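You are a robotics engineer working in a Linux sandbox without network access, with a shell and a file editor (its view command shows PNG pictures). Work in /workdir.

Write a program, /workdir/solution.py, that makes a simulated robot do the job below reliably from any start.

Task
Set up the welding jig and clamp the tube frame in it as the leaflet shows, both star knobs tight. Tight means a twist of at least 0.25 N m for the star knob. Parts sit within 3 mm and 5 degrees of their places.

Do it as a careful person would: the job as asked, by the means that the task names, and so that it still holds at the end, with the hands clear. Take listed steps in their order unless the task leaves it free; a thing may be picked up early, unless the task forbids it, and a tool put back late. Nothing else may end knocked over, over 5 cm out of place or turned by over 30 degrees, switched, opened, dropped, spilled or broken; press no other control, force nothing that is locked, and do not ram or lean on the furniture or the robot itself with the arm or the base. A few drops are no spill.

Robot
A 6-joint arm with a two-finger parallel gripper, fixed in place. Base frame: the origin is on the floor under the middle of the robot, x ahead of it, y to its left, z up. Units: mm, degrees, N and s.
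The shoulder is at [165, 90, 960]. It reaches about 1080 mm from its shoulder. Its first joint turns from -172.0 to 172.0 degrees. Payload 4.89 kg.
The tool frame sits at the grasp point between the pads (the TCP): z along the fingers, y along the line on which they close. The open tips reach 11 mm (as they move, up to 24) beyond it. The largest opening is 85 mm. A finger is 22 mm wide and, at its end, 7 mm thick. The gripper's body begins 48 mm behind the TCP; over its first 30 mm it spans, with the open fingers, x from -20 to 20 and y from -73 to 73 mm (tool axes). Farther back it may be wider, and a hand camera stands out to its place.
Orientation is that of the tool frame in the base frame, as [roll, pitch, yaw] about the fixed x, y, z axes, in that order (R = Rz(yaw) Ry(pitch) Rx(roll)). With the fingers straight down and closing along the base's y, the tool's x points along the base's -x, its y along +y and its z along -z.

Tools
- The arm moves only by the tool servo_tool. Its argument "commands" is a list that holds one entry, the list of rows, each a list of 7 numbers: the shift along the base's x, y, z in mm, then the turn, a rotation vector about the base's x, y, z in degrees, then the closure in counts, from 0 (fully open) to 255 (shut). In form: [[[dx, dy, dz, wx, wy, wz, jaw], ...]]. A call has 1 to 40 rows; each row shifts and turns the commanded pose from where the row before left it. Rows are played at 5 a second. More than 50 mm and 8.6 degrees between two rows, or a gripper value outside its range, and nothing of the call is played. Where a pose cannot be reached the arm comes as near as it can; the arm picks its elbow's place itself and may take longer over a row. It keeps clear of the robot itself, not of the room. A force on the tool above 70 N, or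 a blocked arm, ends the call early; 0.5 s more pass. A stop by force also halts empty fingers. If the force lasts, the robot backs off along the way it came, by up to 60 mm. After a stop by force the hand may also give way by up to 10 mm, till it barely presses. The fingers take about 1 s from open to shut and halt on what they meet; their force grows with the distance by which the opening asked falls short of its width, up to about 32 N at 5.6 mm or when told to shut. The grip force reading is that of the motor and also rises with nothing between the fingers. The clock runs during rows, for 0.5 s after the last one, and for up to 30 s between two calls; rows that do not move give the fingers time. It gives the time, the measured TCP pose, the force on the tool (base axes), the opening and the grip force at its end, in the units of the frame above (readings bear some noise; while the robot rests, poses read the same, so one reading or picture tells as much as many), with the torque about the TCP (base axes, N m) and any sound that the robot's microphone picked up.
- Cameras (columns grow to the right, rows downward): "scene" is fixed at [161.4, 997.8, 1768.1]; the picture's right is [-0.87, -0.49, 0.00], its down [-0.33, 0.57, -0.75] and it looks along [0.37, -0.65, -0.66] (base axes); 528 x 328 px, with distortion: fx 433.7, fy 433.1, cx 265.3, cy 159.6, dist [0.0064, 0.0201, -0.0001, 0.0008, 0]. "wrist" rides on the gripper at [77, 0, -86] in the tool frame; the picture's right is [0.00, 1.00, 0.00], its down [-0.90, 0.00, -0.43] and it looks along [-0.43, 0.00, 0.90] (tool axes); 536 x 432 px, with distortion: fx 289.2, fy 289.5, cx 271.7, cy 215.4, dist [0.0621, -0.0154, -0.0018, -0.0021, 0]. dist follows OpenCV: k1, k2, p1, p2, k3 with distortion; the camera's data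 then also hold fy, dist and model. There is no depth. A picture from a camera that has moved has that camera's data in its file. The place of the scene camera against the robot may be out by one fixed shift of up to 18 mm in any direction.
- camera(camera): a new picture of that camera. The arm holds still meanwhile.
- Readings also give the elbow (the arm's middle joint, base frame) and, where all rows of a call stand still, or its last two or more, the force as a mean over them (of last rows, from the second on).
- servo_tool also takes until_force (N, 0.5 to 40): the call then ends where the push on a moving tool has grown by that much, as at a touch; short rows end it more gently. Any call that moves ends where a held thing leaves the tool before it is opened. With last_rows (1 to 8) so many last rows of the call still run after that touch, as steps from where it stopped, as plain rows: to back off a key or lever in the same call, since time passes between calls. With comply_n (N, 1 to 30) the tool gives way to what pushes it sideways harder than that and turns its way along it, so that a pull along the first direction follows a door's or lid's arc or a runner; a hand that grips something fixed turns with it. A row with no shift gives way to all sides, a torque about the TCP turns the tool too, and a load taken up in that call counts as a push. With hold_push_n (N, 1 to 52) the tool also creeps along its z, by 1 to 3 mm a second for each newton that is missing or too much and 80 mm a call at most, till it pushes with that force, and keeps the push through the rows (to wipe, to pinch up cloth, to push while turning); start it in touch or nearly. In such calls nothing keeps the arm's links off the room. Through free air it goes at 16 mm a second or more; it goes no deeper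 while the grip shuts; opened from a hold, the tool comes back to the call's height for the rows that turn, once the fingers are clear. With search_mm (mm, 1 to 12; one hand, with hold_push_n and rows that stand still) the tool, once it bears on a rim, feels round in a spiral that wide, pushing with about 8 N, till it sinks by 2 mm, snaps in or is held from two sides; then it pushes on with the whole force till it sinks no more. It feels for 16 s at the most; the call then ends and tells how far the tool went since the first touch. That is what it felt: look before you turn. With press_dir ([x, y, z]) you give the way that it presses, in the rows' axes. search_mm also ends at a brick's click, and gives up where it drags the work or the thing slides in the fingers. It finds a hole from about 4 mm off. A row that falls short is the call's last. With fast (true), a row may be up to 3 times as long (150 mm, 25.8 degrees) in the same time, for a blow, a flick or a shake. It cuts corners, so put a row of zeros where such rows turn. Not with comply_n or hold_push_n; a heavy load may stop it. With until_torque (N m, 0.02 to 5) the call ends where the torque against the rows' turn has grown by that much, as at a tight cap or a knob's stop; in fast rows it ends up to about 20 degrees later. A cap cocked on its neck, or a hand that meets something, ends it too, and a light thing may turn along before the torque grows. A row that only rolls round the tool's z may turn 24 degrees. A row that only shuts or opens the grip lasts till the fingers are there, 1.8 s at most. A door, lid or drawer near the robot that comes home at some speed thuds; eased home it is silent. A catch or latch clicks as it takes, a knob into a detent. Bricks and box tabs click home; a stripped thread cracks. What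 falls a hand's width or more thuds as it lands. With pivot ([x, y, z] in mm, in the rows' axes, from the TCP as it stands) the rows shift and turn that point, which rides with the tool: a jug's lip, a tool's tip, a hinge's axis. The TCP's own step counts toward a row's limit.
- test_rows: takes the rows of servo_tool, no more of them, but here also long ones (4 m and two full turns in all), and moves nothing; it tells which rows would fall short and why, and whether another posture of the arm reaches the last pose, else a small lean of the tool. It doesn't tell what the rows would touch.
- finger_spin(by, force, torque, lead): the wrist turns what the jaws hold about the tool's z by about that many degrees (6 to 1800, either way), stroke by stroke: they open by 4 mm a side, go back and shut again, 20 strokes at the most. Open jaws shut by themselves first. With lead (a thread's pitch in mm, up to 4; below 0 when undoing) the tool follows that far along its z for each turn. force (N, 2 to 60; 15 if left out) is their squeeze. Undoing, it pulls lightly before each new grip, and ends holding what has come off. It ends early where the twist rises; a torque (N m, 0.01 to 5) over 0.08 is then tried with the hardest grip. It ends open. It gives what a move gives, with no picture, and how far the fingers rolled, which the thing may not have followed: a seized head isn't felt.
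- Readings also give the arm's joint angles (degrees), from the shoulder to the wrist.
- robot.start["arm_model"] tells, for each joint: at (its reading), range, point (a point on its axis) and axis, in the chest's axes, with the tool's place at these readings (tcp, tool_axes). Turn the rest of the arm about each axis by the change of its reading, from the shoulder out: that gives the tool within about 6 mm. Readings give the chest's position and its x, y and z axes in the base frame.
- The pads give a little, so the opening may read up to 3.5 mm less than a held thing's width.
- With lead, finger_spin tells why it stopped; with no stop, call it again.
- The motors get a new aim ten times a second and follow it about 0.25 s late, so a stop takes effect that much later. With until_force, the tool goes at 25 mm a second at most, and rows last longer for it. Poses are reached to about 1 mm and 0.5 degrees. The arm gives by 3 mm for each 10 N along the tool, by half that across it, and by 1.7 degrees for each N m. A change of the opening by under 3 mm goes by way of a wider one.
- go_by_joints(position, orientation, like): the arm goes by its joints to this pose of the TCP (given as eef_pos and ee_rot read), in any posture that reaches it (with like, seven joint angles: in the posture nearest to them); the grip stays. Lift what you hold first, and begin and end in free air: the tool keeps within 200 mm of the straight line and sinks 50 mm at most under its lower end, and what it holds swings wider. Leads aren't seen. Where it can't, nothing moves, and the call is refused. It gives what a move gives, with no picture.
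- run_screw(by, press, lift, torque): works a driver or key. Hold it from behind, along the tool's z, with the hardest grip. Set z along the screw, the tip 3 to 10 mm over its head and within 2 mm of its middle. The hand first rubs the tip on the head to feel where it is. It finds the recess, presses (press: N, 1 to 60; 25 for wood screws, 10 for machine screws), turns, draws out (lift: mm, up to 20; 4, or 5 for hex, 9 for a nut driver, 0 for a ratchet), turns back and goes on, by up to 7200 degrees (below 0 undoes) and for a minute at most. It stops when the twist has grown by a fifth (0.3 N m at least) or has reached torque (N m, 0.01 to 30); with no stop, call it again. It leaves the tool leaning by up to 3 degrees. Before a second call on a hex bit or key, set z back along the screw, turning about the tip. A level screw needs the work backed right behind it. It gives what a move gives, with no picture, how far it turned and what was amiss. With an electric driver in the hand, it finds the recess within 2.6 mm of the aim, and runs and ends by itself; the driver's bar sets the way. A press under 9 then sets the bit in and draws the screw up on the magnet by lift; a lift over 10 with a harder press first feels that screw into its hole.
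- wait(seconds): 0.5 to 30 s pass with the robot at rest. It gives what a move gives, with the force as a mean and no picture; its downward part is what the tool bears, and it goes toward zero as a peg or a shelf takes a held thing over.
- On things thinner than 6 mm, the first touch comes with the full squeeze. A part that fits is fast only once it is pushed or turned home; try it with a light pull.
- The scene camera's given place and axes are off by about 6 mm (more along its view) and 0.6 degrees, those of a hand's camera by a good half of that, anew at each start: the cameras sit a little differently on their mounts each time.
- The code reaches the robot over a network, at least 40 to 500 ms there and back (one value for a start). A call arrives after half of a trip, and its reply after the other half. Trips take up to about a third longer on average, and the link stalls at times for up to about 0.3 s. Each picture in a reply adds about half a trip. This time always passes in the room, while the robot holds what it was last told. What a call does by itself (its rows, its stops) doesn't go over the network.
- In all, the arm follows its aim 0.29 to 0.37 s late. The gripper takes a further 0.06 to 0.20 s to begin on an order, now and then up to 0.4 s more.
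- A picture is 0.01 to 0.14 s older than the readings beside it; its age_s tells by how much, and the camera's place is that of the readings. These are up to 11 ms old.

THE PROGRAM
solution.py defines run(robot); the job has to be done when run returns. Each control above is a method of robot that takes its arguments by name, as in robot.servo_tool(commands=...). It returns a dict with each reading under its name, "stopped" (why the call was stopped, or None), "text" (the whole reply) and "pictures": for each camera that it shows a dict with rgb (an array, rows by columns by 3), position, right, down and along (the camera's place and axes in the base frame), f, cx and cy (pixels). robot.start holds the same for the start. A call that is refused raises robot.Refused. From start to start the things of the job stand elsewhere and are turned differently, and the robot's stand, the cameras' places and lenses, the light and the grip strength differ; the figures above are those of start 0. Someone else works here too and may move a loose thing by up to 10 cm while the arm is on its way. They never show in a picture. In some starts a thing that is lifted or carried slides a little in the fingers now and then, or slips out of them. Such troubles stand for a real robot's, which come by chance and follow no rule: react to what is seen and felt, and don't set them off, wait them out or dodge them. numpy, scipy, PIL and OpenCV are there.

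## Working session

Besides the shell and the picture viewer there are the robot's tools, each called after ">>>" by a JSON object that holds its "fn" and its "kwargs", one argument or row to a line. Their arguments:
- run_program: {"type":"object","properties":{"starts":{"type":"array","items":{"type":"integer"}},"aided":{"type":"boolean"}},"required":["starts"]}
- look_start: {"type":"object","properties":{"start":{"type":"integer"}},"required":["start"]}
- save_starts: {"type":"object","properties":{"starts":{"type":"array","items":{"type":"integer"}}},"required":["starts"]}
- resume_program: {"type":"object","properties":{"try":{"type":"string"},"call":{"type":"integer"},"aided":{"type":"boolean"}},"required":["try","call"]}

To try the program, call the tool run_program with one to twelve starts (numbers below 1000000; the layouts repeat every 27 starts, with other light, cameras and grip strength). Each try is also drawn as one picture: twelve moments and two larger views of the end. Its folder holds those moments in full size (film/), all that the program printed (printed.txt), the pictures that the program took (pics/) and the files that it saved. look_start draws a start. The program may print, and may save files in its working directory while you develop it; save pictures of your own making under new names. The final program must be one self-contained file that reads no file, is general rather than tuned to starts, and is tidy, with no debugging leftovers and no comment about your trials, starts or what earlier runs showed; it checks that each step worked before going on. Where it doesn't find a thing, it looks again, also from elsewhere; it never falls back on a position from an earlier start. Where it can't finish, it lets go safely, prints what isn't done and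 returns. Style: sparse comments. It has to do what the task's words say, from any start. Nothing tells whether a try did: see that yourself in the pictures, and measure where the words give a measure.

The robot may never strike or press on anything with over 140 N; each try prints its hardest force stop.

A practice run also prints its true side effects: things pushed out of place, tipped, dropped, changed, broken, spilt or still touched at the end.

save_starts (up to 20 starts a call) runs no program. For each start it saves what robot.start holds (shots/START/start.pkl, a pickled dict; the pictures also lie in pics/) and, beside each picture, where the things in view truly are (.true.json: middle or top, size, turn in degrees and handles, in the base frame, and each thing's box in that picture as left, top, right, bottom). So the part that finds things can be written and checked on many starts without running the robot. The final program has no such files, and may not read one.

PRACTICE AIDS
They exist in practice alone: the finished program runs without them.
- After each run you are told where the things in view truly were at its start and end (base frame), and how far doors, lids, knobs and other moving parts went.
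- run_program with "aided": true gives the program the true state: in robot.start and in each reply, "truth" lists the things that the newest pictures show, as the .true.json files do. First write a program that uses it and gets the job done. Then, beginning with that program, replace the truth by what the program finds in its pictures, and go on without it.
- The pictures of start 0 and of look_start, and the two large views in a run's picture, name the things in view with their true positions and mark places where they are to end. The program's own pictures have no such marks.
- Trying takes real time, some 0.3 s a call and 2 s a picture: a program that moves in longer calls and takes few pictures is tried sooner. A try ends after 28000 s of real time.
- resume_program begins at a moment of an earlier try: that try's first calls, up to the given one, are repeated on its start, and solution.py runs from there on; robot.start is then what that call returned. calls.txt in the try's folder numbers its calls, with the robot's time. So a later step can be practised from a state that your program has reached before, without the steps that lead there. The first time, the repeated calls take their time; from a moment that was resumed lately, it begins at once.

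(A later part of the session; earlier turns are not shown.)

>>> {"fn": "run_program", "kwargs": {
  "starts": [4,5,7,8,9,12,17,22]
}}

```text
start 4: the program ran to its end; ended at 1305 s after 582 calls; force stops 0; side effects: none; picture: runs/013_start4/film.png
truly, at the start (base frame, mm): stop pin middle [636.0, -259.0, 766.0], turned -66.0 degrees; stop pin middle [570.0, -95.0, 768.0], turned 126.0 degrees; stop pin middle [466.0, -211.0, 766.0], turned -162.0 degrees; stop pin middle [497.0, 90.0, 766.0], turned 177.0 degrees; stop pin middle [889.0, -133.0, 766.0], turned 90.0 degrees; stop pin middle [833.0, -212.0, 766.0], turned 58.0 degrees; long frame tube middle [840.0, 202.0, 752.0], turned -103.0 degrees; short frame tube middle [639.0, 722.0, 752.0], turned 2.0 degrees; locating pin middle [576.0, -313.0, 773.0], turned -135.0 degrees; hinge barrel middle [794.0, -1.0, 751.0], turned 32.0 degrees; bridge clamp middle [621.0, -93.0, 746.0], turned -1.0 degrees; thick washer middle [486.0, -299.0, 745.0], turned -148.0 degrees; long frame tube middle [748.0, 436.0, 752.0], turned 166.0 degrees; short frame tube middle [658.0, 581.0, 752.0], turned 157.0 degrees; locating pin middle [724.0, -220.0, 773.0], turned -25.0 degrees; hinge barrel middle [811.0, -301.0, 751.0], turned 82.0 degrees
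truly, at the end (base frame, mm): stop pin middle [600.0, 50.0, 776.0], turned -51.0 degrees; stop pin middle [550.0, 100.0, 776.0], turned 155.0 degrees; stop pin middle [550.0, 300.0, 776.0], turned -117.0 degrees; stop pin middle [750.0, 299.0, 776.0], turned -168.0 degrees; stop pin middle [750.0, 99.0, 776.0], turned 105.0 degrees; stop pin middle [700.0, 350.0, 776.0], turned 103.0 degrees; long frame tube middle [725.0, 200.0, 784.0], turned -90.0 degrees; short frame tube middle [650.0, 75.0, 784.0], turned 180.0 degrees; locating pin middle [650.0, 100.0, 783.0], turned 179.0 degrees; hinge barrel middle [650.0, 300.0, 786.0], turned 137.0 degrees; bridge clamp middle [650.0, 150.0, 803.0], turned 90.0 degrees; thick washer middle [651.0, 150.0, 814.0], turned -103.0 degrees; long frame tube middle [575.0, 198.0, 784.0], turned 90.0 degrees; short frame tube middle [651.0, 325.0, 784.0], turned 0.0 degrees; locating pin middle [650.0, 300.0, 783.0], turned 97.0 degrees; hinge barrel middle [650.0, 100.0, 786.0], turned 17.0 degrees
The frame is clamped in the jig and both knobs are tight.
calls 582 cpu 99

start 5: the program ran to its end; ended at 1621 s after 786 calls; force stops 0; side effects: none; picture: runs/013_start5/film.png
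truly, at the start (base frame, mm): stop pin middle [593.0, -524.0, 766.0], turned 113.0 degrees; stop pin middle [731.0, -254.0, 766.0], turned 9.0 degrees; stop pin middle [737.0, -312.0, 766.0], turned -49.0 degrees; stop pin middle [568.0, -33.0, 766.0], turned 22.0 degrees; stop pin middle [656.0, -573.0, 766.0], turned 77.0 degrees; stop pin middle [708.0, -382.0, 766.0], turned 35.0 degrees; long frame tube middle [706.0, 174.0, 752.0], turned 1.0 degrees; short frame tube middle [715.0, 322.0, 752.0], turned 172.0 degrees; locating pin middle [948.0, -430.0, 773.0], turned -80.0 degrees; hinge barrel middle [889.0, 12.0, 751.0], turned -22.0 degrees; bridge clamp middle [852.0, -342.0, 746.0], turned -13.0 degrees; thick washer middle [777.0, -557.0, 745.0], turned -176.0 degrees; long frame tube middle [837.0, 242.0, 752.0], turned -8.0 degrees; short frame tube middle [696.0, 421.0, 752.0], turned 25.0 degrees; locating pin middle [739.0, -520.0, 750.0], turned 51.0 degrees; hinge barrel middle [583.0, -219.0, 751.0], turned 43.0 degrees
truly, at the end (base frame, mm): stop pin middle [700.0, -200.0, 776.0], turned 143.0 degrees; stop pin middle [800.0, 100.0, 776.0], turned 81.0 degrees; stop pin middle [850.0, -150.0, 776.0], turned -34.0 degrees; stop pin middle [850.0, 50.0, 776.0], turned 37.0 degrees; stop pin middle [650.0, -150.0, 776.0], turned -63.0 degrees; stop pin middle [650.0, 50.0, 776.0], turned 19.0 degrees; long frame tube middle [825.0, -50.0, 784.0], turned -90.0 degrees; short frame tube middle [750.0, -175.0, 784.0], turned 180.0 degrees; locating pin middle [750.0, 50.0, 783.0], turned -141.0 degrees; hinge barrel middle [889.0, 12.0, 751.0], turned -22.0 degrees; bridge clamp middle [852.0, -342.0, 746.0], turned -13.0 degrees; thick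 washer middle [777.0, -557.0, 745.0], turned -176.0 degrees; long frame tube middle [675.0, -50.0, 784.0], turned 90.0 degrees; short frame tube middle [750.0, 75.0, 784.0], turned 0.0 degrees; locating pin middle [790.0, -35.0, 782.0], turned -35.0 degrees; hinge barrel middle [583.0, -219.0, 751.0], turned 43.0 degrees
solution.py:1861: RuntimeWarning: invalid value encountered in arccos
  if isinstance(x, Plan): return f'plan(c{x.cost:.1f} t{np.degrees(np.arccos(-x.pick.R[2, 2])):.0f},{np.degrees(np.arccos(-x.put.R[2, 2])):.0f} w{x.grip.width:.0f}{"X" * int(x.grip.across[2] > .9)} o{x.open_to_pick:.0f},{x.open_to_leave:.0f})'
Not done: no locating pin is to be seen; still to be mounted: locating pin, hinge barrel, hinge barrel, bridge clamp, bridge clamp, washer, washer, star knob, star knob
calls 786 cpu 384

start 7: the program ran to its end; ended at 1448 s after 583 calls; force stops 0; side effects: none; picture: runs/013_start7/film.png
truly, at the start (base frame, mm): stop pin middle [785.0, 31.0, 766.0], turned -151.0 degrees; stop pin middle [453.0, 122.0, 752.0], turned 93.0 degrees; stop pin middle [878.0, 46.0, 766.0], turned 16.0 degrees; stop pin middle [397.0, 227.0, 766.0], turned 169.0 degrees; stop pin middle [639.0, -27.0, 766.0], turned 91.0 degrees; stop pin middle [660.0, 429.0, 766.0], turned 63.0 degrees; long frame tube middle [316.0, 576.0, 752.0], turned -144.0 degrees; short frame tube middle [74.0, 619.0, 752.0], turned -14.0 degrees; locating pin middle [897.0, 291.0, 773.0], turned -166.0 degrees; hinge barrel middle [802.0, 412.0, 751.0], turned 19.0 degrees; bridge clamp middle [682.0, 151.0, 746.0], turned 51.0 degrees; thick washer middle [878.0, 168.0, 745.0], turned 112.0 degrees; long frame tube middle [263.0, 626.0, 752.0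], turned 48.0 degrees; short frame tube middle [295.0, 765.0, 752.0], turned -146.0 degrees; locating pin middle [747.0, -30.0, 773.0], turned 16.0 degrees; hinge barrel middle [530.0, 542.0, 751.0], turned 151.0 degrees
truly, at the end (base frame, mm): stop pin middle [389.0, 530.0, 776.0], turned -91.0 degrees; stop pin middle [460.0, 248.0, 776.0], turned 42.0 degrees; stop pin middle [531.0, 247.0, 776.0], turned 32.0 degrees; stop pin middle [602.0, 389.0, 776.0], turned -175.0 degrees; stop pin middle [319.0, 389.0, 776.0], turned 77.0 degrees; stop pin middle [460.0, 530.0, 776.0], turned 78.0 degrees; long frame tube middle [407.0, 336.0, 784.0], turned 135.0 degrees; short frame tube middle [371.0, 477.0, 784.0], turned 45.0 degrees; locating pin middle [389.0, 460.0, 783.0], turned -46.0 degrees; hinge barrel middle [531.0, 319.0, 786.0], turned -41.0 degrees; bridge clamp middle [424.0, 423.0, 803.0], turned 135.0 degrees; thick washer middle [496.0, 354.0, 814.0], turned 142.0 degrees; long frame tube middle [513.0, 442.0, 784.0], turned -45.0 degrees; short frame tube middle [548.0, 300.0, 784.0], turned -135.0 degrees; locating pin middle [531.0, 319.0, 783.0], turned -13.0 degrees; hinge barrel middle [389.0, 460.0, 786.0], turned -119.0 degrees
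The frame is clamped in the jig and both knobs are tight.
calls 583 cpu 92

start 8: the program ran to its end; ended at 1633 s after 728 calls; force stops 0; side effects: none; picture: runs/013_start8/film.png
truly, at the start (base frame, mm): stop pin middle [591.0, -173.0, 766.0], turned 91.0 degrees; stop pin middle [711.0, -571.0, 766.0], turned -41.0 degrees; stop pin middle [841.0, -434.0, 766.0], turned -157.0 degrees; stop pin middle [578.0, -399.0, 766.0], turned 81.0 degrees; stop pin middle [897.0, -315.0, 766.0], turned -132.0 degrees; stop pin middle [616.0, -607.0, 766.0], turned -102.0 degrees; long frame tube middle [833.0, 114.0, 752.0], turned 172.0 degrees; short frame tube middle [699.0, 311.0, 752.0], turned 167.0 degrees; locating pin middle [614.0, -305.0, 773.0], turned 73.0 degrees; hinge barrel middle [850.0, -362.0, 751.0], turned 98.0 degrees; bridge clamp middle [733.0, -408.0, 746.0], turned -2.0 degrees; thick washer middle [832.0, -559.0, 745.0], turned 147.0 degrees; long frame tube middle [725.0, 212.0, 752.0], turned 178.0 degrees; short frame tube middle [716.0, 419.0, 752.0], turned 158.0 degrees; locating pin middle [764.0, -596.0, 773.0], turned 126.0 degrees; hinge barrel middle [656.0, -304.0, 751.0], turned 174.0 degrees
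truly, at the end (base frame, mm): stop pin middle [850.0, 0.0, 776.0], turned 110.0 degrees; stop pin middle [650.0, 0.0, 776.0], turned -11.0 degrees; stop pin middle [800.0, 50.0, 776.0], turned -113.0 degrees; stop pin middle [699.0, -251.0, 776.0], turned 56.0 degrees; stop pin middle [850.0, -200.0, 776.0], turned -133.0 degrees; stop pin middle [650.0, -200.0, 776.0], turned -77.0 degrees; long frame tube middle [674.0, -101.0, 784.0], turned 90.0 degrees; short frame tube middle [750.0, -225.0, 784.0], turned 180.0 degrees; locating pin middle [750.0, 0.0, 783.0], turned 27.0 degrees; hinge barrel middle [749.0, 1.0, 786.0], turned 38.0 degrees; bridge clamp middle [749.0, -50.0, 803.0], turned 90.0 degrees; thick washer middle [750.0, -50.0, 814.0], turned 177.0 degrees; long frame tube middle [825.0, -102.0, 784.0], turned -90.0 degrees; short frame tube middle [749.0, 25.0, 784.0], turned 0.0 degrees; locating pin middle [750.0, -200.0, 783.0], turned 80.0 degrees; hinge barrel middle [750.0, -200.0, 786.0], turned 173.0 degrees
The frame is clamped in the jig and both knobs are tight.
calls 728 cpu 118

start 9: the program ran to its end; ended at 1351 s after 565 calls; force stops 0; side effects: none; picture: runs/013_start9/film.png
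truly, at the start (base frame, mm): stop pin middle [803.0, -346.0, 766.0], turned 90.0 degrees; stop pin middle [581.0, -184.0, 766.0], turned 121.0 degrees; stop pin middle [577.0, -472.0, 766.0], turned -138.0 degrees; stop pin middle [825.0, -559.0, 766.0], turned -166.0 degrees; stop pin middle [751.0, -345.0, 766.0], turned -155.0 degrees; stop pin middle [573.0, -333.0, 766.0], turned -22.0 degrees; long frame tube middle [780.0, 145.0, 752.0], turned -3.0 degrees; short frame tube middle [726.0, 276.0, 752.0], turned 179.0 degrees; locating pin middle [717.0, -421.0, 773.0], turned -171.0 degrees; hinge barrel middle [832.0, -441.0, 751.0], turned -13.0 degrees; bridge clamp middle [659.0, -646.0, 746.0], turned 2.0 degrees; thick washer middle [982.0, -97.0, 745.0], turned 29.0 degrees; long frame tube middle [750.0, 200.0, 752.0], turned 1.0 degrees; short frame tube middle [705.0, 382.0, 752.0], turned -49.0 degrees; locating pin middle [917.0, -298.0, 773.0], turned -4.0 degrees; hinge barrel middle [622.0, -309.0, 751.0], turned 146.0 degrees
truly, at the end (base frame, mm): stop pin middle [850.0, -200.0, 776.0], turned 90.0 degrees; stop pin middle [850.0, 0.0, 776.0], turned 132.0 degrees; stop pin middle [650.0, 0.0, 776.0], turned -160.0 degrees; stop pin middle [650.0, -200.0, 776.0], turned -126.0 degrees; stop pin middle [800.0, 50.0, 776.0], turned -124.0 degrees; stop pin middle [700.0, -250.0, 776.0], turned -34.0 degrees; long frame tube middle [825.0, -99.0, 784.0], turned -90.0 degrees; short frame tube middle [750.0, -226.0, 784.0], turned -180.0 degrees; locating pin middle [750.0, 0.0, 783.0], turned 146.0 degrees; hinge barrel middle [751.0, 1.0, 786.0], turned -58.0 degrees; bridge clamp middle [750.0, -50.0, 803.0], turned 90.0 degrees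; thick washer middle [750.0, -150.0, 814.0], turned 44.0 degrees; long frame tube middle [675.0, -99.0, 784.0], turned 90.0 degrees; short frame tube middle [750.0, 26.0, 784.0], turned 0.0 degrees; locating pin middle [750.0, -200.0, 783.0], turned -79.0 degrees; hinge barrel middle [749.0, -201.0, 786.0], turned 146.0 degrees
solution.py:1861: RuntimeWarning: invalid value encountered in arccos
  if isinstance(x, Plan): return f'plan(c{x.cost:.1f} t{np.degrees(np.arccos(-x.pick.R[2, 2])):.0f},{np.degrees(np.arccos(-x.put.R[2, 2])):.0f} w{x.grip.width:.0f}{"X" * int(x.grip.across[2] > .9)} o{x.open_to_pick:.0f},{x.open_to_leave:.0f})'
The frame is clamped in the jig and both knobs are tight.
calls 565 cpu 131

start 12: the program ran to its end; ended at 1789 s after 743 calls; force stops 0; side effects: none; picture: runs/013_start12/film.png
truly, at the start (base frame, mm): stop pin middle [931.0, -286.0, 766.0], turned 7.0 degrees; stop pin middle [617.0, -4.0, 766.0], turned 132.0 degrees; stop pin middle [687.0, -461.0, 766.0], turned 173.0 degrees; stop pin middle [944.0, -147.0, 766.0], turned 113.0 degrees; stop pin middle [867.0, -360.0, 766.0], turned 87.0 degrees; stop pin middle [797.0, -397.0, 766.0], turned 10.0 degrees; long frame tube middle [987.0, 172.0, 752.0], turned 81.0 degrees; short frame tube middle [753.0, 293.0, 752.0], turned -8.0 degrees; locating pin middle [690.0, -402.0, 773.0], turned -177.0 degrees; hinge barrel middle [698.0, -142.0, 751.0], turned -3.0 degrees; bridge clamp middle [811.0, -165.0, 746.0], turned -97.0 degrees; thick washer middle [765.0, -480.0, 745.0], turned 176.0 degrees; long frame tube middle [772.0, 392.0, 752.0], turned -10.0 degrees; short frame tube middle [741.0, 546.0, 752.0], turned -64.0 degrees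; locating pin middle [796.0, -266.0, 773.0], turned -90.0 degrees; hinge barrel middle [1015.0, -173.0, 751.0], turned 47.0 degrees
truly, at the end (base frame, mm): stop pin middle [700.0, -50.0, 776.0], turned 36.0 degrees; stop pin middle [900.0, 150.0, 776.0], turned 148.0 degrees; stop pin middle [700.0, 150.0, 776.0], turned -143.0 degrees; stop pin middle [850.0, 200.0, 776.0], turned 124.0 degrees; stop pin middle [900.0, -50.0, 776.0], turned 101.0 degrees; stop pin middle [750.0, -100.0, 776.0], turned 40.0 degrees; long frame tube middle [725.0, 50.0, 784.0], turned 90.0 degrees; short frame tube middle [799.0, 175.0, 784.0], turned 0.0 degrees; locating pin middle [800.0, -50.0, 783.0], turned 139.0 degrees; hinge barrel middle [801.0, 150.0, 786.0], turned 12.0 degrees; bridge clamp middle [799.0, 100.0, 803.0], turned -90.0 degrees; thick washer middle [800.0, 100.0, 814.0], turned 180.0 degrees; long frame tube middle [876.0, 50.0, 784.0], turned -90.0 degrees; short frame tube middle [800.0, -77.0, 784.0], turned 179.0 degrees; locating pin middle [800.0, 150.0, 783.0], turned 29.0 degrees; hinge barrel middle [799.0, -51.0, 786.0], turned -28.0 degrees
solution.py:1861: RuntimeWarning: invalid value encountered in arccos
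  if isinstance(x, Plan): return f'plan(c{x.cost:.1f} t{np.degrees(np.arccos(-x.pick.R[2, 2])):.0f},{np.degrees(np.arccos(-x.put.R[2, 2])):.0f} w{x.grip.width:.0f}{"X" * int(x.grip.across[2] > .9)} o{x.open_to_pick:.0f},{x.open_to_leave:.0f})'
The frame is clamped in the jig and both knobs are tight.
calls 743 cpu 142

start 17: the program ran to its end; ended at 757 s after 354 calls; force stops 0; side effects: none; picture: runs/013_start17/film.png
truly, at the start (base frame, mm): stop pin middle [600.0, -100.0, 766.0], turned -124.0 degrees; stop pin middle [1004.0, -350.0, 766.0], turned 77.0 degrees; stop pin middle [590.0, -155.0, 766.0], turned 119.0 degrees; stop pin middle [642.0, -550.0, 766.0], turned 29.0 degrees; stop pin middle [945.0, -407.0, 766.0], turned -131.0 degrees; stop pin middle [942.0, -333.0, 766.0], turned -10.0 degrees; long frame tube middle [740.0, 177.0, 752.0], turned -5.0 degrees; short frame tube middle [695.0, 237.0, 752.0], turned -180.0 degrees; locating pin middle [754.0, -283.0, 750.0], turned -9.0 degrees; hinge barrel middle [573.0, -241.0, 751.0], turned -14.0 degrees; bridge clamp middle [721.0, -486.0, 746.0], turned -10.0 degrees; thick washer middle [570.0, -330.0, 745.0], turned 84.0 degrees; long frame tube middle [955.0, 359.0, 752.0], turned 135.0 degrees; short frame tube middle [570.0, 207.0, 752.0], turned 91.0 degrees; locating pin middle [732.0, -320.0, 773.0], turned 34.0 degrees; hinge barrel middle [873.0, -336.0, 751.0], turned -1.0 degrees
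truly, at the end (base frame, mm): stop pin middle [850.0, 50.0, 776.0], turned -124.0 degrees; stop pin middle [650.0, -150.0, 776.0], turned 93.0 degrees; stop pin middle [850.0, -150.0, 776.0], turned 134.0 degrees; stop pin middle [800.0, 100.0, 776.0], turned 89.0 degrees; stop pin middle [650.0, 50.0, 776.0], turned -101.0 degrees; stop pin middle [700.0, -200.0, 776.0], turned 21.0 degrees; long frame tube middle [825.0, -50.0, 784.0], turned -90.0 degrees; short frame tube middle [750.0, -175.0, 784.0], turned 180.0 degrees; locating pin middle [754.0, -283.0, 750.0], turned -9.0 degrees; hinge barrel middle [573.0, -241.0, 751.0], turned -14.0 degrees; bridge clamp middle [721.0, -486.0, 746.0], turned -10.0 degrees; thick washer middle [570.0, -330.0, 745.0], turned 84.0 degrees; long frame tube middle [674.0, -50.0, 784.0], turned 90.0 degrees; short frame tube middle [750.0, 78.0, 784.0], turned -3.0 degrees; locating pin middle [725.0, 22.0, 782.0], turned -41.0 degrees; hinge barrel middle [873.0, -336.0, 751.0], turned -1.0 degrees
f.over(thing, other_side))
                ~~~~~~~~~^^^^^^^^^^^^^^^^^^^
  File "solution.py", line 1696, in over
    tool = tools[other_side and self.arm.reaches(tools[1])]
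           ~~~~~^^^^^^^^^^^^^^^^^^^^^^^^^^^^^^^^^^^^^^^^^^^
TypeError: list indices must be integers or slices, not numpy.bool

calls 354 cpu 73

start 22: the program ran to its end; ended at 1475 s after 601 calls; force stops 0; side effects: none; picture: runs/013_start22/film.png
truly, at the start (base frame, mm): stop pin middle [733.0, 203.0, 766.0], turned -15.0 degrees; stop pin middle [665.0, -2.0, 752.0], turned -138.0 degrees; stop pin middle [812.0, 130.0, 766.0], turned 74.0 degrees; stop pin middle [779.0, 21.0, 766.0], turned -152.0 degrees; stop pin middle [566.0, 531.0, 766.0], turned 86.0 degrees; stop pin middle [337.0, 202.0, 766.0], turned 176.0 degrees; long frame tube middle [242.0, 569.0, 752.0], turned 34.0 degrees; short frame tube middle [78.0, 610.0, 752.0], turned 30.0 degrees; locating pin middle [539.0, -21.0, 773.0], turned -75.0 degrees; hinge barrel middle [432.0, 166.0, 751.0], turned -107.0 degrees; bridge clamp middle [663.0, 183.0, 746.0], turned 57.0 degrees; thick washer middle [632.0, 363.0, 745.0], turned 165.0 degrees; long frame tube middle [162.0, 601.0, 752.0], turned 44.0 degrees; short frame tube middle [-30.0, 716.0, 752.0], turned 22.0 degrees; locating pin middle [723.0, -12.0, 773.0], turned -30.0 degrees; hinge barrel middle [690.0, 23.0, 751.0], turned -44.0 degrees
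truly, at the end (base frame, mm): stop pin middle [531.0, 389.0, 776.0], turned 15.0 degrees; stop pin middle [389.0, 247.0, 776.0], turned -116.0 degrees; stop pin middle [318.0, 531.0, 776.0], turned 123.0 degrees; stop pin middle [460.0, 248.0, 776.0], turned -124.0 degrees; stop pin middle [389.0, 531.0, 776.0], turned 101.0 degrees; stop pin middle [247.0, 389.0, 776.0], turned -153.0 degrees; long frame tube middle [336.0, 336.0, 784.0], turned 135.0 degrees; short frame tube middle [301.0, 478.0, 784.0], turned 45.0 degrees; locating pin middle [318.0, 460.0, 783.0], turned 76.0 degrees; hinge barrel middle [318.0, 460.0, 786.0], turned -92.0 degrees; bridge clamp middle [353.0, 425.0, 803.0], turned 135.0 degrees; thick washer middle [354.0, 425.0, 814.0], turned -165.0 degrees; long frame tube middle [442.0, 443.0, 784.0], turned -45.0 degrees; short frame tube middle [478.0, 301.0, 784.0], turned -135.0 degrees; locating pin middle [460.0, 319.0, 783.0], turned -60.0 degrees; hinge barrel middle [460.0, 319.0, 786.0], turned -74.0 degrees
solution.py:1861: RuntimeWarning: invalid value encountered in arccos
  if isinstance(x, Plan): return f'plan(c{x.cost:.1f} t{np.degrees(np.arccos(-x.pick.R[2, 2])):.0f},{np.degrees(np.arccos(-x.put.R[2, 2])):.0f} w{x.grip.width:.0f}{"X" * int(x.grip.across[2] > .9)} o{x.open_to_pick:.0f},{x.open_to_leave:.0f})'
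The frame is clamped in the jig and both knobs are tight.
calls 601 cpu 100
```

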